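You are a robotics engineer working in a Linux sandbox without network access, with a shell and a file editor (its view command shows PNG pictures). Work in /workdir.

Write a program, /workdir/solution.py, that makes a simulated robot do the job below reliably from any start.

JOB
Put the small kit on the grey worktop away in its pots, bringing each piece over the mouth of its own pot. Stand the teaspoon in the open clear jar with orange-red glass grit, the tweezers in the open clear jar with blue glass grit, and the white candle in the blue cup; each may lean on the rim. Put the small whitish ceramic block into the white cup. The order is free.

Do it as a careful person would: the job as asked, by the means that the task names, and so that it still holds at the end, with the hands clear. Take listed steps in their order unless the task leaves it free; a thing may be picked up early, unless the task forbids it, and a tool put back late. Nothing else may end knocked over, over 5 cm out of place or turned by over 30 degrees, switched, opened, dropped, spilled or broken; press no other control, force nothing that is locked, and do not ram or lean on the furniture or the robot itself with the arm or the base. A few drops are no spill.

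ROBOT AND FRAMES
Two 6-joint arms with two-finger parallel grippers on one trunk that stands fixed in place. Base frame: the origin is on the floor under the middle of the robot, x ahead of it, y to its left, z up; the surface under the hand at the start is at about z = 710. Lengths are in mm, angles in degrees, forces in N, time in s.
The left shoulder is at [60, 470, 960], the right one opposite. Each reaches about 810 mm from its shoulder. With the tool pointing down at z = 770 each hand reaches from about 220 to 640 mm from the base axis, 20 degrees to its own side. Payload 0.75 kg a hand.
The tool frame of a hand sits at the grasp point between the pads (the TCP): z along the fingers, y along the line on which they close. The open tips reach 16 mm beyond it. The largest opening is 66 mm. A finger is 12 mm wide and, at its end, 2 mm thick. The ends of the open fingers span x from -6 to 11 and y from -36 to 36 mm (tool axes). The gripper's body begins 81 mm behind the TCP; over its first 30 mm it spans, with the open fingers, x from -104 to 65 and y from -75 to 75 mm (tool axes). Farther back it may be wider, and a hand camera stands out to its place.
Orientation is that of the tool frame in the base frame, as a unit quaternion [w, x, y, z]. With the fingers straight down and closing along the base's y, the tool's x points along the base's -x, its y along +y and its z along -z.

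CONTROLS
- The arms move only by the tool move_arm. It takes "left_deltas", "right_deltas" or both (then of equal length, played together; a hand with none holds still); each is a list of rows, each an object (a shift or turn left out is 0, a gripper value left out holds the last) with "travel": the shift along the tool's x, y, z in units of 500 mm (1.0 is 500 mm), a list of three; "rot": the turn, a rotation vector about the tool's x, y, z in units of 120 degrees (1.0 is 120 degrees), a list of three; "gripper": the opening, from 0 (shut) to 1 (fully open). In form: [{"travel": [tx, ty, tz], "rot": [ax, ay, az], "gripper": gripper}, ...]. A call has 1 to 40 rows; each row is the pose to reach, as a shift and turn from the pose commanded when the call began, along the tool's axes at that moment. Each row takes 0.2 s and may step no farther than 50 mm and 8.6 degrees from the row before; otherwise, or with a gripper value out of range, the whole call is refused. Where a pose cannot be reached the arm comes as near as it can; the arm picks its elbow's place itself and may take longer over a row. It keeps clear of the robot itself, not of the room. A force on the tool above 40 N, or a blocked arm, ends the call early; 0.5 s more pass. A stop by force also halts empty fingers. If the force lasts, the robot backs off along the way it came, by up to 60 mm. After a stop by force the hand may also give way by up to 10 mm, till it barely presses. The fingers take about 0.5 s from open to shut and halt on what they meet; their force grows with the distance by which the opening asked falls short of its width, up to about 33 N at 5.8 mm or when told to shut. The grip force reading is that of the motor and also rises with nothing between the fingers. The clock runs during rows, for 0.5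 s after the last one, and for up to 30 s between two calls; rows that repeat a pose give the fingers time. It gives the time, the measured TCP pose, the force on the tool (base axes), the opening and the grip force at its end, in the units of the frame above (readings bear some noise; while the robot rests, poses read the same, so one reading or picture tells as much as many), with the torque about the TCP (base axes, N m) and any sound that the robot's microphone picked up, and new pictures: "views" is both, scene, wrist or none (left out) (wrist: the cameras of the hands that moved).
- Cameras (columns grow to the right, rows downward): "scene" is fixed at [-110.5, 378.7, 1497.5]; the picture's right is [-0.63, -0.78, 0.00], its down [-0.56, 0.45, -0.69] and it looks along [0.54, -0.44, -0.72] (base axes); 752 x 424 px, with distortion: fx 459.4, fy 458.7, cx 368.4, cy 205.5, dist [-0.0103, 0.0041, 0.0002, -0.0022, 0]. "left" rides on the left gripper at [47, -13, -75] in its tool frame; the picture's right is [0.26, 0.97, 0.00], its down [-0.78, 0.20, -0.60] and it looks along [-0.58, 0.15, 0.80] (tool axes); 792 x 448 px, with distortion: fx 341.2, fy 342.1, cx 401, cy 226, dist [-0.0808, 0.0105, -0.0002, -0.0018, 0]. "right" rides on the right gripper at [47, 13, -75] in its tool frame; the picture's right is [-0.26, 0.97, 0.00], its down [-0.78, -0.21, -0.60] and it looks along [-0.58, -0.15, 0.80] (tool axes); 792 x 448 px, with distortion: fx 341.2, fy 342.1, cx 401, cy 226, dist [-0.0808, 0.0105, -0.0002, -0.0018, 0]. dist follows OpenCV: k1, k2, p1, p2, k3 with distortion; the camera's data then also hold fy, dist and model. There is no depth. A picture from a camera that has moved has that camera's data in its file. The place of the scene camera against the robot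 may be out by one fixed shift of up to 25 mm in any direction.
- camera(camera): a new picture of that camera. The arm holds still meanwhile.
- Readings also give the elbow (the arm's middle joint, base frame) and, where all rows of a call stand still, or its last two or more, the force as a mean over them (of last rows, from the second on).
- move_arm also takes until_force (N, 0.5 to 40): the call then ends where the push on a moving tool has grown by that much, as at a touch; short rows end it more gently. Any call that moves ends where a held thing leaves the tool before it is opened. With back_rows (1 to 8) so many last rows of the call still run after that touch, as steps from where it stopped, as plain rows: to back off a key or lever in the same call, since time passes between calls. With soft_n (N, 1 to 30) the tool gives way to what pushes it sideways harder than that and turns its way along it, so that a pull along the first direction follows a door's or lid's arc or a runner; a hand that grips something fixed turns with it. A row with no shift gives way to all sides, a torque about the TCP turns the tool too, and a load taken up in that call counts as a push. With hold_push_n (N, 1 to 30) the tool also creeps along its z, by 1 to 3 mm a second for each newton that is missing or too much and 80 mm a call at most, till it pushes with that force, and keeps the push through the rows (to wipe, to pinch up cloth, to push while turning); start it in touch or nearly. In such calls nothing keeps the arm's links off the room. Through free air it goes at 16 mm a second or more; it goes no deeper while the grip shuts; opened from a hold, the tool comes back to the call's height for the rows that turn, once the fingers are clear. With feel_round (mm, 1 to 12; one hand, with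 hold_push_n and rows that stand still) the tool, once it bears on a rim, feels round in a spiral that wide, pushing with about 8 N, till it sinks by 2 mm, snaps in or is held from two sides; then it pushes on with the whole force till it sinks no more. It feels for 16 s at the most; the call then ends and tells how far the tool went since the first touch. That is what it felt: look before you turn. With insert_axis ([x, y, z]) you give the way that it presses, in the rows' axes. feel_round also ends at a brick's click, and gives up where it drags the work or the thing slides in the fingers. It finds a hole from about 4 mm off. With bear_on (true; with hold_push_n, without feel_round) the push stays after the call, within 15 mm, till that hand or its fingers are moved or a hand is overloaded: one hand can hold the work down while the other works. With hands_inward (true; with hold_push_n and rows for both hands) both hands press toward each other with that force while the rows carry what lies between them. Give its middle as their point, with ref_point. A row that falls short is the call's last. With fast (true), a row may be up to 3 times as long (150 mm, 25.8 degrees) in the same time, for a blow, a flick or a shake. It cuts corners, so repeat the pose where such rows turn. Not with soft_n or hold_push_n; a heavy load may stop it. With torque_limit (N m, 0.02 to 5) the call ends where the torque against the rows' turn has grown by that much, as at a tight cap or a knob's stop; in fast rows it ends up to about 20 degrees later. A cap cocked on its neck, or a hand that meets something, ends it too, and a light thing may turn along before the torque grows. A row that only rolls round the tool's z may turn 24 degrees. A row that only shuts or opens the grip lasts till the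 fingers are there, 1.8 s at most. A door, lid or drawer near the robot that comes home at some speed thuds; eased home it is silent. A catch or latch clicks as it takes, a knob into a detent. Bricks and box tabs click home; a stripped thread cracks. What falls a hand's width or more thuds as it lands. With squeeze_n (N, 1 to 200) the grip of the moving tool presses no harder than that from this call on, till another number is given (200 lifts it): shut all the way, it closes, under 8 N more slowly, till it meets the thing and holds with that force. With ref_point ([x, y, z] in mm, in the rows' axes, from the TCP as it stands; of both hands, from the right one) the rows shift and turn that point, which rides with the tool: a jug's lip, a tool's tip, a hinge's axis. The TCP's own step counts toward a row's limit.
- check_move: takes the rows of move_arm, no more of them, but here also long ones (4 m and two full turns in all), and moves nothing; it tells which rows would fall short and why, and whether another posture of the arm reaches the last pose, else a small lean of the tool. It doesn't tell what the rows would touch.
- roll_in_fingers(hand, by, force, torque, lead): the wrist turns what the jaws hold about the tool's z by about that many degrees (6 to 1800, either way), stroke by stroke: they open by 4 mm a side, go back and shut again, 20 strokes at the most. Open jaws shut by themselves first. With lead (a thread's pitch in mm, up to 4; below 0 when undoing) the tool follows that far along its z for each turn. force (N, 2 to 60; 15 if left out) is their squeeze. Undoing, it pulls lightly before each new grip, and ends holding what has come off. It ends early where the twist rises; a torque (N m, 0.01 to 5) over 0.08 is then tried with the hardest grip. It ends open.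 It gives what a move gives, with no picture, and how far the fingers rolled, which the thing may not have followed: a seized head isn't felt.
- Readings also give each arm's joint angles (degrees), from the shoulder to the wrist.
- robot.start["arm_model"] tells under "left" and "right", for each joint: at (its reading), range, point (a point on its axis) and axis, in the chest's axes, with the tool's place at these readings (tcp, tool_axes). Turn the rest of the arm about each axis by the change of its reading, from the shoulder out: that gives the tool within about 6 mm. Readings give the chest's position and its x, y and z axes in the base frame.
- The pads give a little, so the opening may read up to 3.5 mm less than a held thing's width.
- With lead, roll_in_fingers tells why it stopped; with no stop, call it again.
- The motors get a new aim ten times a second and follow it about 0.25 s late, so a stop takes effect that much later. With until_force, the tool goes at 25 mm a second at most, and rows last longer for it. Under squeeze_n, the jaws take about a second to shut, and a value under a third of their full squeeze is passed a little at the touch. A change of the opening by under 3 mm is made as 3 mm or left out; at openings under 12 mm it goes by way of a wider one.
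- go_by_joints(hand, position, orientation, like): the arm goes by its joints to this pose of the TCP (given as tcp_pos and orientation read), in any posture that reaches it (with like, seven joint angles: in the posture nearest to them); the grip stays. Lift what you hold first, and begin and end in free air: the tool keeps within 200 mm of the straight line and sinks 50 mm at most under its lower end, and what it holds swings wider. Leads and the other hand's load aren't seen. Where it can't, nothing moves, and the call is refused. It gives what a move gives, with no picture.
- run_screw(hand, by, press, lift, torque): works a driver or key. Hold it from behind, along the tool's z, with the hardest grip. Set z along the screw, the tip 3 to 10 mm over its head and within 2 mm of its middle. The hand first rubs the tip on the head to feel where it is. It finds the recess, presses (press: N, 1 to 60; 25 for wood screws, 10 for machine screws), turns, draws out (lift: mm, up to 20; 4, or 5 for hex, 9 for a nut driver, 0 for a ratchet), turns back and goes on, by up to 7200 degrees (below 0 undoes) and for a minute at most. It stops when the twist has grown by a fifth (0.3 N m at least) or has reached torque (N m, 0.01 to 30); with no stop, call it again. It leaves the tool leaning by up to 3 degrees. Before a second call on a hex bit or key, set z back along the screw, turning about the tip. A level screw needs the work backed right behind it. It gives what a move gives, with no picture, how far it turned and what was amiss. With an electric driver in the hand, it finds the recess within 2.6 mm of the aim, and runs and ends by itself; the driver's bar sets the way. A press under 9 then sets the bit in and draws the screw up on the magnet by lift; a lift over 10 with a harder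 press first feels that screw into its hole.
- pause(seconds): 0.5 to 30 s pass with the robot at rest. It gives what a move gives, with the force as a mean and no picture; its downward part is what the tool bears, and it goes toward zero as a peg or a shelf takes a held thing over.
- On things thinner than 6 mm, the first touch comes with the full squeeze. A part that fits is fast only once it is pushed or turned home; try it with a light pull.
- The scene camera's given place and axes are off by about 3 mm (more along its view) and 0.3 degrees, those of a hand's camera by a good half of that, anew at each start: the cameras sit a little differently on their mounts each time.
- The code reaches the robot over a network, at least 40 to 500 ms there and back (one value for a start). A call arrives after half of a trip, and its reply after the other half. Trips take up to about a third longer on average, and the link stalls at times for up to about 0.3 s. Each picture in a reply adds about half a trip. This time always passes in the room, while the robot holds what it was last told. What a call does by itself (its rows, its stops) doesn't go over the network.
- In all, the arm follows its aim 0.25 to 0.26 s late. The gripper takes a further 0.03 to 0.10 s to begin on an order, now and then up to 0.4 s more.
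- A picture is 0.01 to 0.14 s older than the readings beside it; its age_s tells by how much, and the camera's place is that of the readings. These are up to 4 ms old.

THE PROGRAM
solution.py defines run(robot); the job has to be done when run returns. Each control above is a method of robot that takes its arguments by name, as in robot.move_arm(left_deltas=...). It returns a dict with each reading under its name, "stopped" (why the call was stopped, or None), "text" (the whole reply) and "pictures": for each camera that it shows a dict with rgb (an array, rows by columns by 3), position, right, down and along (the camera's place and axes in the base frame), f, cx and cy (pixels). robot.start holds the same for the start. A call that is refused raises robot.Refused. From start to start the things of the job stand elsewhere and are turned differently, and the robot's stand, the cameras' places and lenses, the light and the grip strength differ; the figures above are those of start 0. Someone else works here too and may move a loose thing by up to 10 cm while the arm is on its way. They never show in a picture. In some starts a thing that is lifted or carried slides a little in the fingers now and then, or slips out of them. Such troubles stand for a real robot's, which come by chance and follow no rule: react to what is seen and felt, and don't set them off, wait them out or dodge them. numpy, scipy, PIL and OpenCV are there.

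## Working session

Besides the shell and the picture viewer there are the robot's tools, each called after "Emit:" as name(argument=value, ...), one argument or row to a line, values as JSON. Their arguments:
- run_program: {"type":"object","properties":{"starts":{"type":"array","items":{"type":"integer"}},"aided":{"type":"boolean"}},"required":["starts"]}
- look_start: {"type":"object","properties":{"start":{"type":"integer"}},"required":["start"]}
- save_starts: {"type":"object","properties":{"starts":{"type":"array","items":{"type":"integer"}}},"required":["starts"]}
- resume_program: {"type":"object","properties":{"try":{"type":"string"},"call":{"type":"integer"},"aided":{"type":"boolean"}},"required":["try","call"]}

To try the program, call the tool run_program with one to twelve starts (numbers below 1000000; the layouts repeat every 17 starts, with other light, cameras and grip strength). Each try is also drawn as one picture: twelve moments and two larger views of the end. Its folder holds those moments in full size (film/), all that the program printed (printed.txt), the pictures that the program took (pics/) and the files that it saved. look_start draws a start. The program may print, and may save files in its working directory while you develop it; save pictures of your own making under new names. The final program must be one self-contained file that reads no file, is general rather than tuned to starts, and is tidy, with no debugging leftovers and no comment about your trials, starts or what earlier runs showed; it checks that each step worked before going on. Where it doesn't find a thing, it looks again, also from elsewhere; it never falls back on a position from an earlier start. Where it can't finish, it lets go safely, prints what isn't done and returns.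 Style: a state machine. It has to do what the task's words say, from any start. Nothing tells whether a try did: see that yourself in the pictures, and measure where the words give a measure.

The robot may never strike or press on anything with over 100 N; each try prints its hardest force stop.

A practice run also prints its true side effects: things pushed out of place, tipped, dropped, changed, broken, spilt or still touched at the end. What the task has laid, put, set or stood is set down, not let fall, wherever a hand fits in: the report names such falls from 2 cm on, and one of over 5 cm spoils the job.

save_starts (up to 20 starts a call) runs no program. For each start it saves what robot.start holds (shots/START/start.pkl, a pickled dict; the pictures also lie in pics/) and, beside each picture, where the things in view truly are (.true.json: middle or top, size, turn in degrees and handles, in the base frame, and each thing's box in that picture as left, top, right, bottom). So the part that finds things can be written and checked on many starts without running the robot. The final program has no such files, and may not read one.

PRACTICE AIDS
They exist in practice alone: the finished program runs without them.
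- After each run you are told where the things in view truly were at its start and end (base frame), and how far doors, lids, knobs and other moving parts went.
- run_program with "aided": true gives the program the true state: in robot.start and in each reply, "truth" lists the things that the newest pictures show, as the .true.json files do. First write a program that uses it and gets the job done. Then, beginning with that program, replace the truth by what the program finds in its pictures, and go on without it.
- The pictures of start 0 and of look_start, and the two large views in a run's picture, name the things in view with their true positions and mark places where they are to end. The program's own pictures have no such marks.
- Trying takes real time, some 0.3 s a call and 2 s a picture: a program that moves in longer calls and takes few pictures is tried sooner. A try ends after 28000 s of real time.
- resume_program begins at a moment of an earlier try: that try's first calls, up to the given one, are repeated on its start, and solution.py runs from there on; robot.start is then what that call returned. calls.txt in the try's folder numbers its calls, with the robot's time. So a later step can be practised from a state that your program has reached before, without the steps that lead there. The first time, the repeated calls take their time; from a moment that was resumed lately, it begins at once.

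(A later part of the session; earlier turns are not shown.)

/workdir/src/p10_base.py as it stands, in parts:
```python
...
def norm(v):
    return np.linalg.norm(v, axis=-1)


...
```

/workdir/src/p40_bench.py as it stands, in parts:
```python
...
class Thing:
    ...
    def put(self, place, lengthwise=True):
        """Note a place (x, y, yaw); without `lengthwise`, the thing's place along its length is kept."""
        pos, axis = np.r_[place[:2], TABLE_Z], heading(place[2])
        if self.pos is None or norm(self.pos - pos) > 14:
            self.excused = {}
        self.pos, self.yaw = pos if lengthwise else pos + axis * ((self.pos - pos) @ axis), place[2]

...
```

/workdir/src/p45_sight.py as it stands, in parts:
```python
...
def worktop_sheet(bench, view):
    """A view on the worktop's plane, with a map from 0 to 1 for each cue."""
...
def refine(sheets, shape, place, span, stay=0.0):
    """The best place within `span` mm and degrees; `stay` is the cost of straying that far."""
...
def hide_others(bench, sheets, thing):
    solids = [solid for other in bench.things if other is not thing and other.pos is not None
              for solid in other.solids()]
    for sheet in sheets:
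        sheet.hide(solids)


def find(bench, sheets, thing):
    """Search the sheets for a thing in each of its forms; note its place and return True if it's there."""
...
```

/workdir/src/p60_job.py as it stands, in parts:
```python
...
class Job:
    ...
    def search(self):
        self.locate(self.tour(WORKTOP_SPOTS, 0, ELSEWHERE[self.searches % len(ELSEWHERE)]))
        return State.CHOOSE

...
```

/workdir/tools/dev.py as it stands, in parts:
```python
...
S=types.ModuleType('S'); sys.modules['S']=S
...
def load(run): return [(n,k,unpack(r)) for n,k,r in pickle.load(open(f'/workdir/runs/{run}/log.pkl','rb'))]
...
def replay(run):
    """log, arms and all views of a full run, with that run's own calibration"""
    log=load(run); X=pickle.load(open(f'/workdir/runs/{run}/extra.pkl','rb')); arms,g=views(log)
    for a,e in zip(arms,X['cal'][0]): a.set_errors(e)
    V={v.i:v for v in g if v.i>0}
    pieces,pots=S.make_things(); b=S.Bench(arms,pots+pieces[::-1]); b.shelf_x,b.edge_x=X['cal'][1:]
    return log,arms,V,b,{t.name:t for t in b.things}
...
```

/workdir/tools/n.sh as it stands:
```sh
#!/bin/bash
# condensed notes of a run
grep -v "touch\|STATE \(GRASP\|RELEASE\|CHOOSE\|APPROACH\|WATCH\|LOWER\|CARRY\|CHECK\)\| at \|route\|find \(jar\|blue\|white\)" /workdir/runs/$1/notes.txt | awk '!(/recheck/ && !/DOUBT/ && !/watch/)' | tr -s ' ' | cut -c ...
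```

```bash
cd /workdir && for s in 1 14; do echo == $s; tools/n.sh 013_start$s | grep -v "unmoved\|placing\|recheck.*watch" | cut -c1-135; done
```

```text
== 1
[0] STATE SURVEY 
[98] find candle 0 [354.4 280.6 0.6] [0.6 9.3 6.2]
[98] find block 0 [ 517.5 -339.7 80.5] [1.5 9.7 5.4]
[98] find teaspoon 0 [ 355.7 -230.7 260. ] [-0.1 8.1 6.6]
[98] find tweezers 0 [478.5 354.5 81.5] [1.4 8.8 7.5]
[98] plan tweezers left [ 1. 128. 20. 0. 0. 28. 6.] 14.64 False
[112] shut 4.30 [2.5 0.8 0.4] [-4.5 1.8 7.3]
[124] upright [-18.2 10.4 1.7] 0.76 0.80
[124] hold 3.60 [ 0.5 0.2 142.8] TRUE [461.0, 74.0, 924.0] yaw 79.0 tilt 110 z [849.0, 1000.0]
[129] upright [-0.6 9.3 2.1] 0.74 0.80
[129] hold 3.60 [ -0.3 1.6 138.7] TRUE [463.0, 95.0, 918.0] yaw 58.0 tilt 91 z [838.0, 997.0]
[142] down [0.6 0.1 6.2] TRUE [464.0, 94.0, 796.0] yaw 70.0 tilt 92 z [717.0, 876.0]
[150] upright [ 11.3 -10.9 3.5] 0.54 1.00
[150] check 0.54 TRUE [462.0, 105.0, 797.0] yaw 96.0 tilt 101 z [718.0, 876.0]
[150] plan teaspoon right [ 0. 125. 25. 0. 0. 28. 0.] 17.74 False
[163] shut 8.10 [0.5 0.6 1.7] [-10.9 -15.8 6.4]
[165] STOPPED move_arm stopped in row 4 (right hand): the held thing left the tool; the commanded pose is now the measured one
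[165] TROUBLE the right arm stopped: stopped in row 4 (right hand): the held thing left the tool; the commanded pose is now the measure
[165] STATE RECOVER teaspoon
[167] STATE SEARCH teaspoon
[199] find candle 0 [354.5 280.3 360.5] [0.6 9.4 6. ]
[199] find block 0 [ 517.8 -340.3 79.7] [1.4 9.5 5.5]
[199] find teaspoon 0 [ 359.5 -156.6 269.5] [-0.2 8.3 5.3]
[199] plan teaspoon right [ 0. 70. 0. 0. 0. 28. 0.] 23.20 True
[210] shut 1.40 [2.1 0.8 2. ] [-10.5 -9.8 8. ]
[210] TROUBLE the fingers shut to 1 mm on the teaspoon
[210] STATE RECOVER teaspoon
[213] STATE SEARCH teaspoon
[245] find candle 0 [354.3 280.4 360.7] [0.6 9.4 5.9]
[245] find block 0 [ 517.4 -340.2 72.3] [1.4 9.4 5.5]
[245] find teaspoon 0 [ 357.2 -158.8 245.9] [0.1 8.2 6.1]
[245] plan teaspoon right [ 0. 55. -8. 0. 0. 28. 1.4] 22.07 True
[257] shut 4.00 [0.5 0.7 2.3] [-11.1 -10.4 8.2]
[258] STATE LAY teaspoon
[270] plan teaspoon right [ 0. 125. 25. 0. 1. 28. 0.] 17.53 False
[276] recheck white cup teaspoon [2.5 4.2 0. ] 0.43 0.97 0.35 DOUBT
[276] TROUBLE the white cup is not where it was
[276] STATE RECOVER teaspoon
[278] STATE SEARCH teaspoon
[310] find candle 0 [354.6 280.4 360.4] [0.6 9.3 5.9]
[310] find block 0 [ 517.8 -339.9 81. ] [1.4 9.6 5.4]
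[310] find teaspoon 0 [ 360.4 -173.8 450.7] [-0.2 8.1 5.3]
[310] plan teaspoon right [ 0. 125. 25. 0. 1. 28. 0.] 17.54 False
[315] recheck white cup teaspoon [1.7 4. 0. ] 0.38 1.00 0.37 DOUBT
[322] shut 7.90 [-0.8 -0.1 3.3] [-3.5 -4.6 15.2]
[334] upright [-1. -5.9 1.1] 0.61 0.77
[334] hold 7.90 [ -0.3 -0.2 141. ] TRUE [481.0, -45.0, 924.0] yaw 135.0 tilt 90 z [854.0, 994.0]
[352] down [ 1.1 1.5 -10.2] TRUE [481.0, -43.0, 784.0] yaw -113.0 tilt 90 z [714.0, 854.0]
[360] upright [13.8 2.9 7.1] 0.47 1.00
[360] check 0.47 TRUE [484.0, -33.0, 786.0] yaw -113.0 tilt 79 z [715.0, 856.0]
[360] plan block right [ 0. 48. 0. 0. 1. 46. 0.] 24.00 False
[373] shut 25.00 [-0.7 1. 0.4] [ 1.3 -0.2 -2.4]
[397] down [-0.5 -0.8 -1.8] TRUE [489.0, -208.0, 739.0] yaw -130.0 tilt 1 z [714.0, 764.0]
[405] check 0.84 TRUE [487.0, -210.0, 739.0] yaw -131.0 tilt 0 z [714.0, 764.0]
[405] plan candle left [ 0. 85. 25. 12. 1. 38. 1.8] 19.55 False
[412] recheck candle 32 [0. 0.3 0.3] 0.94 0.76 0.07 DOUBT
[412] TROUBLE the candle is not where it was
[412] STATE RECOVER candle
[415] STATE SEARCH candle
[447] find candle 0 [354.4 280.4 360.5] [0.7 9.4 6. ]
[447] plan candle left [ 0. 85. 25. 12. 1. 38. 1.8] 19.55 False
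[454] recheck candle 32 [1.9 0.7 0.7] 0.97 0.78 0.07 DOUBT
[464] shut 16.20 [ 0.6 -5.8 -0.6] [-5.8 5.8 11.2]
[471] REFUSED go_by_joints it found no way there; nothing moved
[474] REFUSED go_by_joints it found no way there; nothing moved
[478] upright [0.8 1.2 0.6] 0.81 0.75
[478] hold 16.20 [-0.3 0.2 82.8] TRUE [513.0, 208.0, 859.0] yaw 38.0 tilt 2 z [791.0, 926.0]
[491] down [ 2.8 -1.7 -0.3] TRUE [516.0, 206.0, 781.0] yaw 38.0 tilt 2 z [714.0, 849.0]
[500] upright [ 0.9 -8.6 7.2] 0.51 1.00
[500] check 0.51 TRUE [517.0, 203.0, 781.0] yaw 38.0 tilt 0 z [714.0, 848.0]
[500] STATE SEARCH 
[530] STATE FINISH 
== 14
[0] STATE SURVEY 
[98] find candle 0 [305. 332.9 360.4] [0.4 9.3 4.9]
[98] find block 0 [ 348.3 -294.2 55.1] [1.9 9.3 5. ]
[98] find teaspoon 0 [ 367.9 -114.3 465.8] [-0.1 8.5 5.8]
[98] find tweezers 0 [523.9 195.6 355.1] [0.4 8.3 4.5]
[98] plan tweezers left [ 0. 42. 24. 0. 0. 22. 4.6] 9.81 True
[112] shut 7.80 [ 2.2 -1.4 -0.2] [-8.8 6.1 6. ]
[114] STATE LAY tweezers
[128] plan tweezers left [ 0. 150. 15. 0. 0. 33. 4.] 18.91 False
[140] shut 15.80 [-0.6 -0.8 0.4] [-0.7 0.4 3. ]
[146] REFUSED go_by_joints it found no way there; nothing moved
[148] REFUSED go_by_joints it found no way there; nothing moved
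[152] upright [2.2 7.1 4.2] 0.58 0.83
[152] hold 15.80 [ -0.5 1.2 141.6] TRUE [424.0, 109.0, 933.0] yaw 75.0 tilt 90 z [853.0, 1012.0]
[170] down [-0.2 -0.8 -5.7] TRUE [425.0, 108.0, 798.0] yaw 147.0 tilt 90 z [718.0, 877.0]
[179] upright [-14.6 3.1 -7.7] 0.61 1.00
[179] check 0.61 TRUE [437.0, 99.0, 792.0] yaw 143.0 tilt 77 z [714.0, 870.0]
[179] plan teaspoon right [ 0. 125. 15. 0. 0. 28. 2.] 10.23 False
[186] recheck teaspoon 32 [-0.2 1.4 -0.1] 0.73 0.41 0.07 DOUBT
[186] TROUBLE the teaspoon is not where it was
[186] STATE RECOVER teaspoon
[189] STATE SEARCH teaspoon
[221] find candle 0 [304.9 333.5 0.8] [0.3 9.2 4.7]
[221] find block 0 [ 349. -294.9 57.3] [2.2 9.3 5.7]
[221] find teaspoon 0 [ 368.1 -114.7 105.6] [-0.1 8.5 6.2]
[221] plan teaspoon right [ 0. 125. 15. 0. 0. 28. 2.] 10.07 False
[228] recheck teaspoon 32 [0. 0.1 0.1] 0.73 0.42 0.07 DOUBT
[235] shut 8.10 [ 4.7 1.6 -0.8] [-4.4 -4.1 6.9]
[237] STOPPED move_arm stopped in row 4 (right hand): the held thing left the tool; the commanded pose is now the measured one
[237] TROUBLE the right arm stopped: stopped in row 4 (right hand): the held thing left the tool; the commanded pose is now the measure
[237] STATE RECOVER teaspoon
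[239] STATE SEARCH teaspoon
[270] find candle 0 [304.9 333.4 360.8] [0.3 9.2 4.6]
[270] find block 0 [ 349.3 -294.6 58.3] [2.2 9.4 5.7]
[270] find teaspoon 0 [ 394.6 -180. 102.5] [-0.3 8.4 6.8]
[270] plan teaspoon right [ 0. 55. 0. 0. 1. 28. 0.8] 20.28 True
[284] shut 3.40 [ 0.8 0.6 -0.5] [-1.1 -2.9 7.8]
[285] STATE LAY teaspoon
[288] TROUBLE the teaspoon slipped out of the right hand
[288] STATE RECOVER teaspoon
[291] STATE SEARCH teaspoon
[323] find candle 0 [304.9 333.7 0.5] [0.3 9.2 4.7]
[323] find block 0 [ 348.7 -294.1 55.3] [2. 9. 5.7]
[323] find teaspoon 0 [ 353.7 -103.1 79.8] [-0.2 8. 5.9]
[323] plan teaspoon right [ 0. 125. 25. 0. 1. 28. 0.] 17.62 False
[337] shut 7.80 [3.3 2.5 0.1] [-6.6 -6.2 7. ]
[350] upright [-0.6 -5.7 1.2] 0.74 0.73
[350] hold 7.80 [ 1.1 -0.1 141.8] TRUE [496.0, -81.0, 926.0] yaw 98.0 tilt 92 z [856.0, 996.0]
[368] down [ 1.9 -0.3 -11.2] TRUE [497.0, -81.0, 784.0] yaw 63.0 tilt 91 z [714.0, 854.0]
[376] upright [12.3 6.6 3. ] 0.39 1.00
[376] check 0.39 TRUE [495.0, -69.0, 786.0] yaw -82.0 tilt 79 z [716.0, 856.0]
[376] plan block right [ 1. 48. 0. 0. 0. 46. 0.] 23.95 False
[387] shut 25.10 [ 2.6 -0.2 -0.3] [-3.2 -2.5 3.5]
[406] down [3.2 0.1 0.9] TRUE [464.0, -237.0, 739.0] yaw -150.0 tilt 2 z [714.0, 765.0]
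[414] check 0.80 TRUE [463.0, -236.0, 739.0] yaw -150.0 tilt 0 z [714.0, 764.0]
[414] plan candle left [ 0. 65. 0. 0. 1. 38. 0.] 23.62 True
[427] shut 16.40 [ 2.3 -2.8 0.9] [-6.3 0.6 14.1]
[428] STATE LAY candle
[439] plan candle left [ 0. 100. 25. 0. 1. 38. 0.4] 21.97 False
[451] shut 16.40 [ 0.5 -0.5 2.1] [-5.9 1.9 10.8]
[463] upright [ 0.1 5. -1.4] 0.82 0.61
[463] hold 16.10 [-0.9 0.4 82.5] TRUE [482.0, 270.0, 861.0] yaw 4.0 tilt 0 z [794.0, 928.0]
[480] down [ 2. -2.2 -2.8] TRUE [484.0, 268.0, 781.0] yaw 4.0 tilt 0 z [714.0, 848.0]
[489] upright [ 0.8 -1.6 2.3] 0.53 1.00
[489] check 0.53 TRUE [484.0, 267.0, 781.0] yaw 4.0 tilt 0 z [714.0, 848.0]
[489] STATE SEARCH 
[519] STATE FINISH 
```

```bash
cd /workdir && for s in 0 2 3 6; do echo == $s; tools/n.sh 013_start$s | grep "DOUBT\|TROUBLE\|down\|plan\|shut\|REFUS\|STOP\|hold\|find t" | cut -c1-125; done; grep -h unmoved runs/013*/notes.txt | awk '{print $4}' | sort -n | head -4 | tr '\n' ' '
```

```text
== 0
[98] find teaspoon 0 [320.3 -43.5 258.8] [0.5 8.7 7.8]
[98] find tweezers 0 [392.6 134.1 252.9] [1. 8.7 7.5]
[98] plan tweezers left [ 0. 150. 10. 0. 0. 33. 5.] 16.98 False
[112] shut 16.00 [ 0.6 -1.5 -0.6] [-11.2 7.9 6.5]
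[119] REFUSED go_by_joints it found no way there; nothing moved
[125] hold 15.80 [ 1. 0.3 143. ] TRUE [536.0, 120.0, 934.0] yaw 22.0 tilt 91 z [854.0, 1014.0]
[144] down [ 1.2 0.4 -7.4] TRUE [536.0, 121.0, 794.0] yaw 31.0 tilt 90 z [714.0, 873.0]
[153] plan teaspoon left [ 0. 125. 25. 0. 1. 28. 0.] 17.62 False
[160] recheck teaspoon 32 [-13.3 2.1 -3.9] -0.02 0.32 0.44 DOUBT
[160] TROUBLE the teaspoon is not where it was
[195] find teaspoon 0 [381.2 -2.1 256.9] [0.2 8.6 7.3]
[195] plan teaspoon left [ 0. 125. 15. 0. 1. 28. 2.] 9.94 False
[209] shut 8.20 [ 1.5 -0.6 0.1] [-10.9 11.8 6.6]
[219] hold 8.20 [ -0.1 0.3 141.6] TRUE [486.0, -20.0, 923.0] yaw 41.0 tilt 90 z [853.0, 993.0]
[234] down [-0.9 -1.7 -5.1] TRUE [485.0, -22.0, 787.0] yaw -33.0 tilt 91 z [717.0, 857.0]
[241] plan block right [ 0. 48. -16. 0. 1. 46. 3.2] 20.41 False
[252] shut 25.30 [-2.5 0.3 -1.7] [-0.7 -0.2 6.6]
[278] down [ 3.8 0.1 -3.5] TRUE [535.0, -162.0, 739.0] yaw 57.0 tilt 1 z [714.0, 764.0]
[287] plan candle left [ 0. 85. 25. 12. 1. 38. 1.8] 17.89 False
[294] recheck candle 32 [ 0.3 0.7 -0.5] 0.98 0.78 0.06 DOUBT
[294] TROUBLE the candle is not where it was
[329] plan candle left [ 0. 85. 25. 12. 1. 38. 1.8] 17.90 False
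[346] shut 16.20 [ 1.9 -2.5 -0.9] [-7.8 3.3 8.9]
[354] hold 16.20 [-0.1 -0.3 82.8] TRUE [513.0, 294.0, 862.0] yaw 104.0 tilt 1 z [794.0, 929.0]
[368] down [ 1.3 -2.2 -3.6] TRUE [513.0, 291.0, 781.0] yaw 104.0 tilt 0 z [714.0, 848.0]
== 2
[98] find teaspoon 0 [ 350.5 -177.7 208.4] [0.1 7.8 8. ]
[98] find tweezers 0 [430.5 110.8 86.3] [1. 8.8 8.2]
[98] plan tweezers left [ 0. 55. -8. -20. 0. 22. 8.9] -0.78 True
[105] recheck tweezers 32 [ 3.2 0. -0.6] 0.84 0.32 0.05 DOUBT
[105] TROUBLE the tweezers is not where it was
[140] find teaspoon 0 [ 350.5 -177.6 208.9] [0.1 7.8 6.7]
[140] find tweezers 0 [436.4 184.8 86.9] [-0.4 7.6 8.8]
[140] plan tweezers left [ 1. 128. 30. 0. 0. 28. 8.] -1.09 False
[155] shut 5.70 [ 2.1 -1.2 -1.5] [-12.5 5.6 9.3]
[168] hold 5.50 [ -1.5 0.4 141. ] TRUE [496.0, 84.0, 930.0] yaw 88.0 tilt 91 z [850.0, 1009.0]
[177] down [ 1. -0. 5.8] TRUE [499.0, 83.0, 806.0] yaw 121.0 tilt 91 z [726.0, 886.0]
[186] plan teaspoon right [ 0. 125. 15. 0. 1. 28. 2.] 12.21 False
[200] shut 8.50 [ 2. 3.6 -0.3] [-14.4 -12.4 6.8]
[213] hold 8.50 [ -0.4 -0.2 142. ] TRUE [523.0, -44.0, 919.0] yaw -95.0 tilt 90 z [849.0, 989.0]
[230] down [-0.5 2.6 -3.9] TRUE [522.0, -41.0, 784.0] yaw -167.0 tilt 89 z [714.0, 854.0]
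[239] plan block right [ 0. 48. 0. 0. 1. 46. 0.] 23.84 False
[250] shut 25.20 [ 0.6 0.8 -0.8] [-9.3 -6.1 7.6]
[272] down [ 2.2 1.3 -2.3] TRUE [535.0, -292.0, 739.0] yaw -121.0 tilt 1 z [714.0, 764.0]
[280] plan candle left [ 0. 85. 25. 12. 1. 38. 1.8] 19.97 False
[296] shut 16.20 [ 1.5 -3.2 -0.9] [-7.4 9.4 9.7]
[302] REFUSED go_by_joints it found no way there; nothing moved
[306] hold 16.20 [-0.4 0.2 82.7] TRUE [488.0, 193.0, 860.0] yaw 88.0 tilt 0 z [793.0, 927.0]
[321] down [ 0.7 -0.7 -3.2] TRUE [489.0, 193.0, 781.0] yaw 88.0 tilt 1 z [714.0, 848.0]
== 3
[98] find teaspoon 0 [325. 28.5 200.1] [-0.2 7.9 5.3]
[98] find tweezers 0 [380.2 141.4 327.9] [0.2 8.6 7. ]
[98] plan tweezers left [ 0. 150. 10. 0. 1. 33. 5.] 17.54 False
[106] recheck tweezers 32 [-10.6 -14.6 -1.9] -0.00 0.25 0.26 DOUBT
[106] TROUBLE the tweezers is not where it was
[141] find teaspoon 0 [382.8 176.5 303.5] [-1.3 6.3 5.6]
[141] find tweezers 0 [381.1 192. 310.3] [0.5 7.5 1.8]
[141] plan block right [ 0. 48. 0. 0. 1. 46. 0.] 21.41 False
[152] shut 25.00 [-1.2 -0.6 -1.6] [-12.7 -8. 4.8]
[168] down [3.1 1.3 5.9] TRUE [509.0, -132.0, 748.0] yaw -50.0 tilt 0 z [723.0, 773.0]
[176] plan candle left [ 0. 85. 5. 0. 0. 38. 2.] 17.05 False
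[188] shut 16.30 [0.4 2.4 1. ] [ 1.4 1.5 14.9]
[193] REFUSED go_by_joints it found no way there; nothing moved
[195] REFUSED go_by_joints it found no way there; nothing moved
[200] hold 16.20 [-0.3 -1. 82.9] TRUE [518.0, 389.0, 856.0] yaw 91.0 tilt 1 z [789.0, 924.0]
[211] down [1.6 0.2 1.2] TRUE [520.0, 390.0, 781.0] yaw 91.0 tilt 1 z [714.0, 848.0]
[222] plan tweezers left [ 0. 150. 10. 0. 1. 33. 5.] 5.02 False
[227] recheck jar with orange-red grit tweezers [ 4.8 -8. 0. ] 0.93 1.00 -0.03 DOUBT
[227] TROUBLE the jar with orange-red grit is not where it was
[261] find teaspoon 0 [326.3 29.2 199.8] [-0.2 8. 5.7]
[261] find tweezers 0 [378.8 190.7 308.6] [0.4 8.8 6.9]
[261] plan tweezers left [ 0. 150. 10. 0. 1. 33. 5.] 17.42 False
[273] shut 16.30 [4.3 0.1 1.9] [-7.8 9.3 10.7]
[286] hold 16.30 [ -0.4 -0.5 141.7] TRUE [514.0, 216.0, 928.0] yaw 170.0 tilt 89 z [849.0, 1008.0]
[308] down [ 0.9 -2.2 -4.5] TRUE [514.0, 215.0, 794.0] yaw 165.0 tilt 89 z [714.0, 873.0]
[316] plan teaspoon left [ 0. 125. 25. 0. 1. 28. 0.] 16.39 False
[328] shut 8.30 [ 1. -1.4 3.4] [ 1.7 -1.5 7.2]
[342] hold 8.20 [ -0.5 0. 141.4] TRUE [544.0, 44.0, 916.0] yaw 48.0 tilt 91 z [846.0, 986.0]
[356] down [ 0.9 -0.3 -1.2] TRUE [545.0, 44.0, 784.0] yaw 42.0 tilt 91 z [714.0, 855.0]
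== 6
[98] find teaspoon 0 [314.4 -85.1 13.4] [-0.3 7.3 6.9]
[98] find tweezers 0 [301.6 233.1 63.5] [-0.8 7.5 6.6]
[98] plan tweezers left [ 1. 128. 15. 0. 0. 28. 5.] 11.82 False
[112] shut 5.20 [ 2. -1.9 -0.9] [-7.9 4. 9.6]
[120] REFUSED go_by_joints it found no way there; nothing moved
[126] hold 5.10 [ -0.6 0.6 141.9] TRUE [442.0, 116.0, 927.0] yaw 167.0 tilt 90 z [848.0, 1007.0]
[139] down [ 0.6 -2.2 1.5] TRUE [444.0, 114.0, 798.0] yaw 163.0 tilt 91 z [719.0, 878.0]
[149] plan teaspoon right [ 0. 70. 16. 0. 1. 28. 1.3] 21.46 True
[162] shut 4.50 [3.5 3.5 1.4] [-1.5 -3.8 4.4]
[175] plan teaspoon right [ 0. 125. 25. 0. 1. 28. 0.] 17.50 False
[179] recheck white cup teaspoon [0.6 1.9 0. ] 0.42 0.99 0.40 DOUBT
[179] TROUBLE the white cup is not where it was
[213] find teaspoon 0 [307. -72.6 449.6] [-0.5 8.4 8. ]
[213] plan teaspoon right [ 0. 125. 25. 0. 1. 28. 0.] 17.49 False
[218] recheck white cup teaspoon [0.4 1.5 0. ] 0.43 0.99 0.38 DOUBT
[226] shut 7.80 [3.6 0.3 1.3] [-6.4 -7.3 9.7]
[237] hold 7.80 [ 0.3 -1.3 141.3] TRUE [461.0, 12.0, 922.0] yaw 39.0 tilt 90 z [852.0, 992.0]
[253] down [-0.2 1.6 -6.5] TRUE [460.0, 14.0, 785.0] yaw 17.0 tilt 90 z [715.0, 855.0]
[262] plan block right [ 1. 48. 8. 0. 0. 46. 1.6] 19.77 False
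[272] shut 25.00 [ 0.4 0.6 -0.3] [-11.1 -4.9 5. ]
[277] recheck white cup ('watch', 0) [-0.5 -1.1 0. ] 0.51 0.98 0.29 DOUBT
[293] down [1.8 1.5 0.9] TRUE [457.0, -108.0, 742.0] yaw -180.0 tilt 2 z [716.0, 767.0]
[303] plan candle left [ 0. 65. 0. 0. 1. 38. 0.] 23.62 True
[317] shut 16.20 [-0. -1. -1.] [-11.8 2.3 10. ]
[329] plan candle left [ 0. 100. 25. 0. 0. 38. 0.4] 22.15 False
[345] shut 16.20 [ 1.2 -2.3 -1.1] [-3.6 0.7 11.1]
[357] hold 16.20 [ 0.5 -1.1 84.5] TRUE [444.0, 333.0, 858.0] yaw 113.0 tilt 1 z [791.0, 925.0]
[371] down [ 2. -0.8 1.7] TRUE [446.0, 334.0, 781.0] yaw 112.0 tilt 1 z [714.0, 848.0]
0.73 0.80 0.84 0.84 
```

```bash
cd /workdir && cat > /tmp/l.py <<'E'
import sys; sys.path.insert(0,'/workdir/tools')
from dev import *
run=sys.argv[1]; log=pickle.load(open(f'/workdir/runs/{run}/log.pkl','rb'))
if len(sys.argv)==2:
    for i,(n,k,r) in enumerate(log):
        for h in('left','right'):
            if np.linalg.norm(r[h+'_ft_force'])>24: print(i,n,h,r[h+'_tcp_pos'],r[h+'_ft_force'],r[h+'_gripper_width'])
else:
    h=sys.argv[2]
    for i in range(int(sys.argv[3]),int(sys.argv[4])+1):
        n,k,r=log[i]; print(i,n,len(k.get(h+'_deltas',[])),r['time_s'],r[h+'_tcp_pos'],r[h+'_ft_force'],r[h+'_gripper_width'],r[h+'_grip_force'],{x:y for x,y in r.items() if 'sound' in x} or '',(r.get('stopped') or '')[:40])
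E
python3 /tmp/l.py 013_start14; python3 /tmp/l.py 013_start14 right 233 238;  python3 /tmp/l.py 013_start14 right 283 289; python3 /tmp/l.py 013_start1 right 162 166; grep -n -i "force\|stop" runs/013_start14/calls.txt | head -5
```

```text
79 go_by_joints left [329.8, 119.6, 1079.5] [-15.2, 16.9, -11.8] 0.0
80 move_arm left [328.9, 119.1, 1079.4] [-14.5, 17.4, -11.9] 0.0
94 go_by_joints right [330.1, -119.6, 1080.3] [-13.1, -17.7, -10.5] 0.0
95 move_arm right [329.6, -119.5, 1080.3] [-13.2, -16.7, -11.1] 0.0
201 move_arm left [364.5, 119.8, 1078.4] [-12.8, 17.2, -12.2] 0.0
203 move_arm left [323.2, 118.7, 1080.0] [-14.2, 16.6, -12.2] 0.0
252 move_arm left [323.6, 118.8, 1079.7] [-13.5, 17.6, -11.7] 0.0
267 move_arm right [330.0, -127.5, 1079.1] [-13.5, -17.8, -11.5] 0.0
303 move_arm left [364.4, 119.6, 1078.2] [-13.5, 16.4, -11.3] 0.0
425 move_arm left [309.0, 332.3, 726.7] [-13.0, 4.4, 26.3] 37.5
449 move_arm left [311.0, 276.8, 729.1] [-7.4, 5.0, 22.6] 39.4
499 move_arm left [364.3, 119.8, 1079.1] [-13.7, 16.7, -11.9] 0.0
500 go_by_joints left [324.2, 119.5, 1079.7] [-14.3, 16.5, -11.4] 0.0
501 move_arm left [323.9, 119.3, 1079.9] [-12.8, 17.4, -12.3] 0.0
233 move_arm 1 364.6 [382.6, -178.9, 725.4] [-12.6, -9.7, 12.3] 27.3 0.0  
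234 move_arm 1 365.5 [383.8, -178.4, 725.2] [-11.3, -9.1, 8.2] 28.2 1.0  
235 move_arm 1 366.6 [384.4, -178.0, 725.3] [-4.4, -4.1, 6.9] 8.1 25.7  
236 move_arm 12 369.6 [382.0, -181.0, 815.0] [-1.2, -0.5, -10.3] 8.1 26.4  
237 move_arm 4 371.9 [383.5, -181.6, 854.5] [-6.1, -5.8, -1.1] 0.0 18.5  stopped in row 4 (right hand): the held 
238 move_arm 1 372.9 [383.0, -181.1, 854.7] [-7.1, -3.2, 0.2] 27.9 0.1  
283 move_arm 1 443.2 [385.8, -175.6, 725.7] [0.0, 0.8, 10.8] 27.3 0.1  
284 move_arm 1 444.3 [386.5, -175.3, 725.8] [-1.1, -2.9, 7.8] 3.4 26.0  
285 move_arm 12 447.3 [385.8, -175.1, 815.5] [-0.9, -0.6, -9.6] 2.5 26.2  
286 go_by_joints 0 449.2 [348.6, -98.7, 815.9] [-11.3, -13.9, 1.9] 2.5 26.2  
287 move_arm 10 451.9 [349.7, -95.4, 742.5] [-9.2, -13.7, 9.9] 2.5 25.8  
288 move_arm 5 453.6 [347.5, -96.5, 734.1] [0.7, 0.4, 6.0] 0.0 23.2  
289 move_arm 1 454.6 [345.0, -97.7, 731.5] [2.4, 3.5, 5.8] 27.9 0.1  
162 move_arm 1 238.2 [369.9, -172.1, 727.3] [-9.1, -13.0, 7.7] 27.7 0.0  
163 move_arm 1 239.1 [369.1, -170.8, 727.4] [-10.9, -15.8, 6.4] 8.1 33.2  
164 move_arm 12 242.1 [367.6, -168.9, 813.6] [-2.6, -1.9, -9.4] 8.1 32.5  
165 move_arm 4 244.0 [367.1, -168.4, 851.9] [7.9, 9.8, 1.2] 0.0 25.9  stopped in row 4 (right hand): the held 
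166 move_arm 1 245.0 [367.1, -168.4, 852.0] [-2.8, -4.2, -1.5] 28.1 0.0  
```

```bash
cd /workdir && ls runs/013_start14 runs/013_start14/film; sed -n '236,239p' runs/013_start14/calls.txt | cut -c1-200; python3 - <<'E'
import pickle
log=pickle.load(open('/workdir/runs/013_start14/log.pkl','rb'))
print([i for i,l in enumerate(log) if l[2].get('stopped')]); print(log[237][2]['text'][:500]); print(log[237][2].keys())
import json
for i,(n,k,r) in enumerate(log):
    for t in r.get('truth') or []:
        if t['name']=='jar use blue' and 98<i<200: print(i,t.get('top'),t.get('yaw'),end='; ')
E
grep "touch\|down" runs/013_start3/notes.txt | sed -n '1,4p'; grep "^\[1[56][0-9]\] touch" runs/013_start14/notes.txt
```

```text
runs/013_start14:
calls.txt
extra.pkl
film
film.png
log.pkl
notes.txt
pics
printed.txt
solution.py

runs/013_start14/film:
00_0s.png
01_23s.png
02_57s.png
03_82s.png
04_108s.png
05_163s.png
06_229s.png
07_287s.png
08_370s.png
09_476s.png
10_664s.png
11_774s.png
236 369.6 s move_arm
237 371.9 s move_arm
238 372.9 s move_arm
239 374.6 s pause
[139, 237]
time_s: 371.9
left_tcp_pos: [293.4, 337.5, 1103.5]
left_orientation: [-0.153, 0.14, 0.978, 0.002]
left_ft_force: [-5.2, 2.1, -4.4]
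left_wrist_torque: [-0.14, -0.19, -0.02]
left_gripper_width: 0.0
left_grip_force: 20.4
left_joint angles: [25.8, -6.1, 0.0, 90.5, 5.4, 112.4, 10.9]
left_elbow: [85.1, 458.0, 1265.0]
right_tcp_pos: [383.5, -181.6, 854.5]
right_orientation: [-0.097, 0.59, 0.799, 0.065]
right_ft_force: [-6.1, -5.8, -1.1]
right_wrist_torque: [0.18, -0.27, -0.11]
right_gripper_width: 0.0

dict_keys(['stopped', 'text', 'time_s', 'left_tcp_pos', 'left_orientation', 'left_ft_force', 'left_wrist_torque', 'left_gripper_width', 'left_grip_force', 'left_joint angles', 'left_elbow', 'right_tcp_pos', 'right_orientation', 'right_ft_force', 'right_wrist_torque', 'right_gripper_width', 'right_grip_force', 'right_joint angles', 'right_elbow', "right joints allow a turn about the tool's z of", 'chest position', 'chest axes', 'stops so far', 'stopped in row 4 (right hand)', 'truth', 'pictures'])
146 [424.0, 106.0, 714.0] 39.0; 147 [424.0, 106.0, 714.0] 39.0; 148 [424.0, 106.0, 714.0] 39.0; 149 [424.0, 106.0, 714.0] 39.0; 150 [424.0, 106.0, 714.0] 39.0; 151 [424.0, 106.0, 714.0] 39.0; 152 [424.0, 106.0, 714.0] 39.0; 153 [424.0, 106.0, 714.0] 39.0; 154 [424.0, 106.0, 714.0] 39.0; 155 [424.0, 106.0, 714.0] 39.0; 156 [424.0, 106.0, 714.0] 39.0; 157 [424.0, 106.0, 714.0] 39.0; 158 [424.0, 106.0, 714.0] 39.0; 159 [424.0, 106.0, 714.0] 39.0; 160 [424.0, 106.0, 714.0] 39.0; 161 [424.0, 106.0, 714.0] 39.0; 162 [424.0, 106.0, 714.0] 39.0; 163 [424.0, 106.0, 714.0] 39.0; 164 [424.0, 106.0, 714.0] 39.0; 165 [424.0, 106.0, 714.0] 39.0; 166 [424.0, 106.0, 714.0] 39.0; 167 [424.0, 106.0, 714.0] 39.0; 168 [424.0, 106.0, 714.0] 39.0; 169 [424.0, 106.0, 714.0] 39.0; 170 [424.0, 106.0, 714.0] 39.0; 171 [424.0, 106.0, 714.0] 39.0; 172 [424.0, 106.0, 714.0] 39.0; 173 [424.0, 106.0, 714.0] 39.0; 174 [424.0, 106.0, 714.0] 39.0; 175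 [424.0, 106.0, 714.0] 39.0; 176 [424.0, 106.0, 714.0] 39.0; 177 [424.0, 106.0, 714.0] 39.0; 178 [424.0, 106.0, 714.0] 39.0; 179 [424.0, 106.0, 714.0] 39.0; 180 [424.0, 106.0, 714.0] 39.0; 181 [424.0, 106.0, 714.0] 39.0; 182 [424.0, 106.0, 714.0] 39.0; 183 [424.0, 106.0, 714.0] 39.0; 196 [424.0, 106.0, 714.0] 39.0; 197 [424.0, 106.0, 714.0] 39.0; 198 [424.0, 106.0, 714.0] 39.0; 199 [424.0, 106.0, 714.0] 39.0; [164] touch -8.00 [1.  1.1 7.7] [-7.4 -5.6  3.6]
[165] touch -6.30 [2.3 1.8 7.5] [-1.1  0.8  3.9]
[166] touch -4.60 [2.7 1.9 6.7] [3.6 3.5 4.3]
[167] touch -2.90 [2.6 1.7 5.9] [-3.4 -2.4  4.5]
[157] touch -15.12 [-0.5  0.5 12.6] [ 3.5 -2.5  6.1]
[158] touch -13.42 [-1.1  0.4 10.8] [ 4.4 -1.5  5.9]
[159] touch -11.72 [-1.1  0.4  9.5] [ 3.5 -2.   6. ]
[160] touch -10.02 [-1.2  0.3  8.3] [ 4.2 -1.1  6.6]
[161] touch -8.32 [-1.1  0.3  6.1] [ 3.5 -2.4  5.8]
[162] touch -6.62 [-1.5  0.8  3.6] [-0.6 -0.4  6.8]
[163] touch -4.92 [-1.9  0.9  1.6] [-1.   0.9  6.7]
[164] touch -3.22 [-2.   0.8  0.8] [ 1.1 -1.   7. ]
[165] touch -1.52 [-2.1  0.9 -1.3] [ 0.8 -0.4  5.7]
[166] touch 0.18 [-2.3  1.  -3. ] [ 1.1 -1.   5.9]
[167] touch 1.88 [-0.4 -0.3 -2.4] [-8.   7.8  7.8]
[168] touch 3.58 [-0.1 -0.8 -4. ] [-8.1  6.3  8.4]
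[169] touch 5.28 [ 0.1 -0.4 -4.8] [-6.8  4.6  7.4]
```

```bash
cd /workdir && python3 /tmp/l.py 013_start14 left 106 116; python3 /tmp/l.py 013_start14 left 134 141; grep -n "^\[13[89]\]\|^\[14[01]\]\|^\[1[01][0-9]\] at" runs/013_start14/notes.txt | cut -c1-220; python3 - <<'E'
import pickle
log=pickle.load(open('/workdir/runs/013_start14/log.pkl','rb'))
print(log[139][2]['stopped'],log[139][1])
for i in range(98,146):
    for t in log[i][2].get('truth') or []:
        if t['name']=='jar use blue': print(i,t.get('top'),t.get('yaw'),end='; ')
E
python3 /tmp/l.py 013_start3 right 161 170
```

```text
106 move_arm 4 173.9 [551.4, 197.4, 731.3] [-13.5, 9.1, 5.9] 22.0 0.1  
107 move_arm 1 174.8 [551.6, 197.4, 731.4] [-11.9, 8.8, 6.7] 22.0 0.1  
108 move_arm 4 176.5 [552.1, 193.7, 725.8] [-3.8, 3.8, 5.5] 22.0 0.1  
109 move_arm 1 177.4 [551.9, 193.8, 725.0] [-14.1, 10.3, 7.8] 22.0 0.1  
110 move_arm 1 178.3 [552.1, 193.5, 724.9] [-17.8, 10.8, 10.3] 22.3 0.2  
111 move_arm 1 179.2 [552.1, 193.5, 725.0] [-12.0, 8.5, 6.7] 22.3 0.3  
112 move_arm 1 180.2 [552.8, 193.9, 725.3] [-8.8, 6.1, 6.0] 7.8 26.0  
113 move_arm 12 183.3 [549.1, 193.6, 815.2] [1.6, 1.4, -8.6] 7.8 25.9  
114 move_arm 2 184.4 [548.7, 193.7, 835.6] [-0.2, -0.4, -9.0] 7.8 26.2  
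115 go_by_joints 0 188.0 [504.5, 175.3, 836.0] [16.1, -10.8, -5.3] 7.4 26.1  
116 go_by_joints 0 189.6 [462.5, 162.0, 841.2] [15.7, -9.5, -5.3] 7.4 25.7  
134 move_arm 1 214.9 [313.7, 257.3, 757.2] [2.5, -2.3, 6.1] 33.2 0.1  
135 move_arm 4 216.6 [317.2, 256.1, 732.2] [-7.9, 5.0, 7.2] 33.2 0.1  
136 move_arm 1 217.5 [317.3, 256.0, 732.0] [-7.7, 4.5, 8.9] 33.2 0.1  
137 move_arm 3 219.1 [317.1, 256.4, 728.0] [-9.2, 10.3, 18.9] 33.8 1.0  
138 move_arm 1 219.9 [317.1, 256.5, 728.0] [-9.4, 8.7, 13.7] 33.8 1.2  
139 move_arm 1 220.8 [315.3, 255.1, 727.9] [3.0, -1.3, -1.0] 25.1 0.1  stopped in row 1 (left hand): the force 
140 move_arm 1 221.9 [315.2, 255.5, 727.8] [-0.7, 0.4, 3.0] 15.8 26.1  
141 move_arm 12 225.0 [317.4, 254.9, 823.3] [-2.9, 0.7, -10.0] 15.8 25.7  
13:[103] at 90.00 [-0.3  0.2  0.1] TRUE [520.0, 191.0, 711.0] yaw -5.0 tilt 0 z [710.0, 712.0]
15:[105] at 32 [ 0.2  2.  -0.8] TRUE [520.0, 191.0, 711.0] yaw -5.0 tilt 0 z [710.0, 712.0]
17:[107] at 5 [ 0.9 -0.5  1. ] TRUE [520.0, 191.0, 711.0] yaw -5.0 tilt 0 z [710.0, 712.0]
42:[139] STOPPED move_arm stopped in row 1 (left hand): the force on the tool passed its limit at 45 N (the readings are from after the stop); the commanded pose is now the measured one
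43:[140] shut 15.80 [-0.6 -0.8  0.4] [-0.7  0.4  3. ]
stopped in row 1 (left hand): the force on the tool passed its limit at 45 N (the readings are from after the stop); the commanded pose is now the measured one {'left_deltas': [{'travel': [0.0, 0.0, 0.0], 'rot': [0.0, 0.0, 0.0], 'gripper': 0.0}]}
161 move_arm 0 318.0 [505.1, -128.1, 820.1] [0.2, 0.7, 5.3] 25.0 33.3  
162 move_arm 10 321.2 [504.1, -128.2, 770.5] [3.1, 2.1, 4.5] 25.0 33.4  
163 move_arm 0 322.4 [504.1, -128.2, 770.4] [3.1, 2.4, 4.2] 25.0 33.3  
164 move_arm 2 324.0 [506.2, -126.0, 767.4] [-7.4, -5.6, 3.6] 25.0 32.9  
165 move_arm 1 325.2 [507.5, -125.3, 767.3] [-1.1, 0.8, 3.9] 25.0 33.1  
166 move_arm 1 326.3 [507.9, -125.2, 766.5] [3.6, 3.5, 4.3] 25.0 33.5  
167 move_arm 1 327.5 [507.8, -125.4, 765.7] [-3.4, -2.4, 4.5] 25.0 32.6  
168 move_arm 1 328.8 [508.3, -125.8, 765.7] [-12.5, -8.6, 2.7] 25.0 33.0  
169 move_arm 1 329.9 [507.8, -126.0, 765.6] [-0.7, 0.3, 4.1] 37.0 0.1  
170 pause 0 331.8 [507.8, -126.0, 765.6] [-0.1, 0.1, 4.0] 37.0 0.0  
```

```bash
cd /workdir && cat tools/mkdata.py | head -40; cat > /tmp/g.py <<'E'
import sys; sys.path.insert(0,'/workdir/tools')
from dev import *
log,arms,V,b,T=replay('013_start3')
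S.note=lambda *a:print(*a)
sh=[S.worktop_sheet(b,V[i]) for i in V if 108<i<=141]; print(len(sh))
T['tweezers'].put(np.array([380.2,141.4,327.9])); T['teaspoon'].put(np.array([325,28.5,200.1]))
for t in b.things[:6]: S.find(b,sh,t)
S.hide_others(b,sh,T['teaspoon'])
for s in S.search(sh,S.SPOON): print(s)
print('true',S.refine(sh,S.SPOON,np.array([325,28.5,200.1]),6))
T['teaspoon'].pos=None;S.hide_others(b,sh,T['tweezers'])
for s in S.search(sh,S.TWEEZERS): print(s)
E
OMP_NUM_THREADS=1 python3 /tmp/g.py
```

```text
"""cache sheets of sweeps and approach looks with truth -> /tmp/data/<run>.pkl"""
import sys,re,os; sys.path.insert(0,'/workdir/tools')
from dev import *
os.makedirs('/tmp/data',exist_ok=True)
def truth(vs):
    L={}
    for v in vs:
        for t in v.truth or []:
            if 'stock' in t['name'] or 'lid' in t['name']: continue
            c=t.get('centre',t.get('top')); L[(t['name'],c[1]>0 if t['name']=='mixing cup' else 0)]=t
    T=name_truth(L.values())
    return {k:np.r_[t['c'][:2],t['yaw']+(90 if k=='candle' and abs(t['yaw']+90)<1 else 0),t['c'][2],t.get('tilt',0)] for k,t in T.items()}
def slim(v):
    w=types.SimpleNamespace(**{k:getattr(v,k) for k in('rgb','free','pos','rot','focal','centre','dist','i')}); return w.__dict__
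for run in sys.argv[1:]:
    out=[]
    if run.startswith('008'):
        log,arms,V,pts,g=cal(run); b=S.Bench(arms,[]); W=[v for v in V if v.opening<5]; S.find_furniture(b,pts,W)
        T=truth(V) or {k:np.r_[t['c'][:2],t['yaw']+(90 if k=='candle' else 0),t['c'][2],0] for k,t in truth_of(start_of(run)).items()}
        out.append(dict(kind='sweep',i=98,views=[slim(v) for v in W],T=T))
    else:
        log,arms,V,b,_=replay(run); last=0
        for l in open(f'/workdir/runs/{run}/notes.txt'):
            m=re.match(r'\[(\d+)\] (\w+) (.*)',l)
            if not m: continue
            i,k,rest=int(m[1]),m[2],m[3]
            if k=='STATE' and rest.startswith('SEARCH'): last=i
            if k=='find' and rest.startswith('jar with orange'):
                W=[v for j,v in V.items() if last<j<=i and v.opening<5]
                if len(W)>6 and i<400: out.append(dict(kind='sweep',i=i,views=[slim(v) for v in W],T=truth(W)))
            if k=='plan': name=rest.split()[0]
            if k=='at': out.append(dict(kind='at',i=i,h=float(rest.split()[0]),name=name,views=[slim(V[i])],T=truth([V[i]])))
            if k=='STATE' and rest.startswith('CARRY') or k=='hold':
                j=max(j for j in V if j<=i); out.append(dict(kind='watch',i=j,name=name,views=[slim(V[j])],T=truth([V[j]])))
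    pickle.dump((b.shelf_x,b.edge_x,out),open(f'/tmp/data/{run}.pkl','wb')); print(run,len(out))
12
find jar with orange-red grit 0 [538.9  42.1   0. ] [-1.9  9.1  5.8]
find jar with blue grit 0 [509.1 215.6   0. ] [-2.6  8.5  7.8]
find blue cup 0 [515.9 389.    0. ] [-1.9  8.9  5.8]
find white cup 0 [ 501.6 -133.     0. ] [-2.4  7.8  6. ]
find candle 0 [350.7 380.2 360.3] [0.4 9.3 4.9]
find block 0 [ 467.  -221.1   23.7] [1.8 9.  6.8]
Sighting(place=array([369.5, 197.7, 309.2]), score=np.float64(-1.8843364798542344), contrast=np.float64(0.5636225693353737), seen=np.float32(7.052191))
Sighting(place=array([371.4, 195.8, 489.8]), score=np.float64(-1.7565660256169218), contrast=np.float64(0.599755092497341), seen=np.float32(6.623022))
Sighting(place=array([389.7, 166.5, 302.2]), score=np.float64(-1.5288751965914018), contrast=np.float64(0.5834003478101781), seen=np.float32(5.0780034))
Sighting(place=array([399.5, 159.1, 485.7]), score=np.float64(-1.9227222336128682), contrast=np.float64(0.5544645733562791), seen=np.float32(5.50797))
Sighting(place=array([334.4,  33.8, 198.4]), score=np.float64(-1.4932432657196408), contrast=np.float64(0.7579906913325847), seen=np.float32(6.1354413))
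Sighting(place=array([324.6,  28. , 381. ]), score=np.float64(-1.9543207329271477), contrast=np.float64(0.4173150111292041), seen=np.float32(5.887073))
true Sighting(place=array([325.3,  28.8, 199.9]), score=np.float64(-0.3025429537008097), contrast=np.float64(0.795860028758006), seen=np.float32(5.671274))
Sighting(place=array([378.7, 190.2, 308.1]), score=np.float64(0.30037800412625076), contrast=np.float64(0.8800711381626399), seen=np.float32(6.848512))
Sighting(place=array([371.5, 198. , 488.6]), score=np.float64(-3.7921875236431757), contrast=np.float64(0.4649866540792076), seen=np.float32(7.05277))
Sighting(place=array([322.2,  30.8,  15.9]), score=np.float64(-1.241877293586731), contrast=np.float64(0.3479792516207823), seen=np.float32(5.024294))
Sighting(place=array([369.5, 200.3, 306.6]), score=np.float64(-1.8405197158455848), contrast=np.float64(0.660535740209551), seen=np.float32(6.817138))
Sighting(place=array([371.7, 198.1, 488.6]), score=np.float64(-3.7908602103590967), contrast=np.float64(0.46718753110560113), seen=np.float32(7.053027))
```

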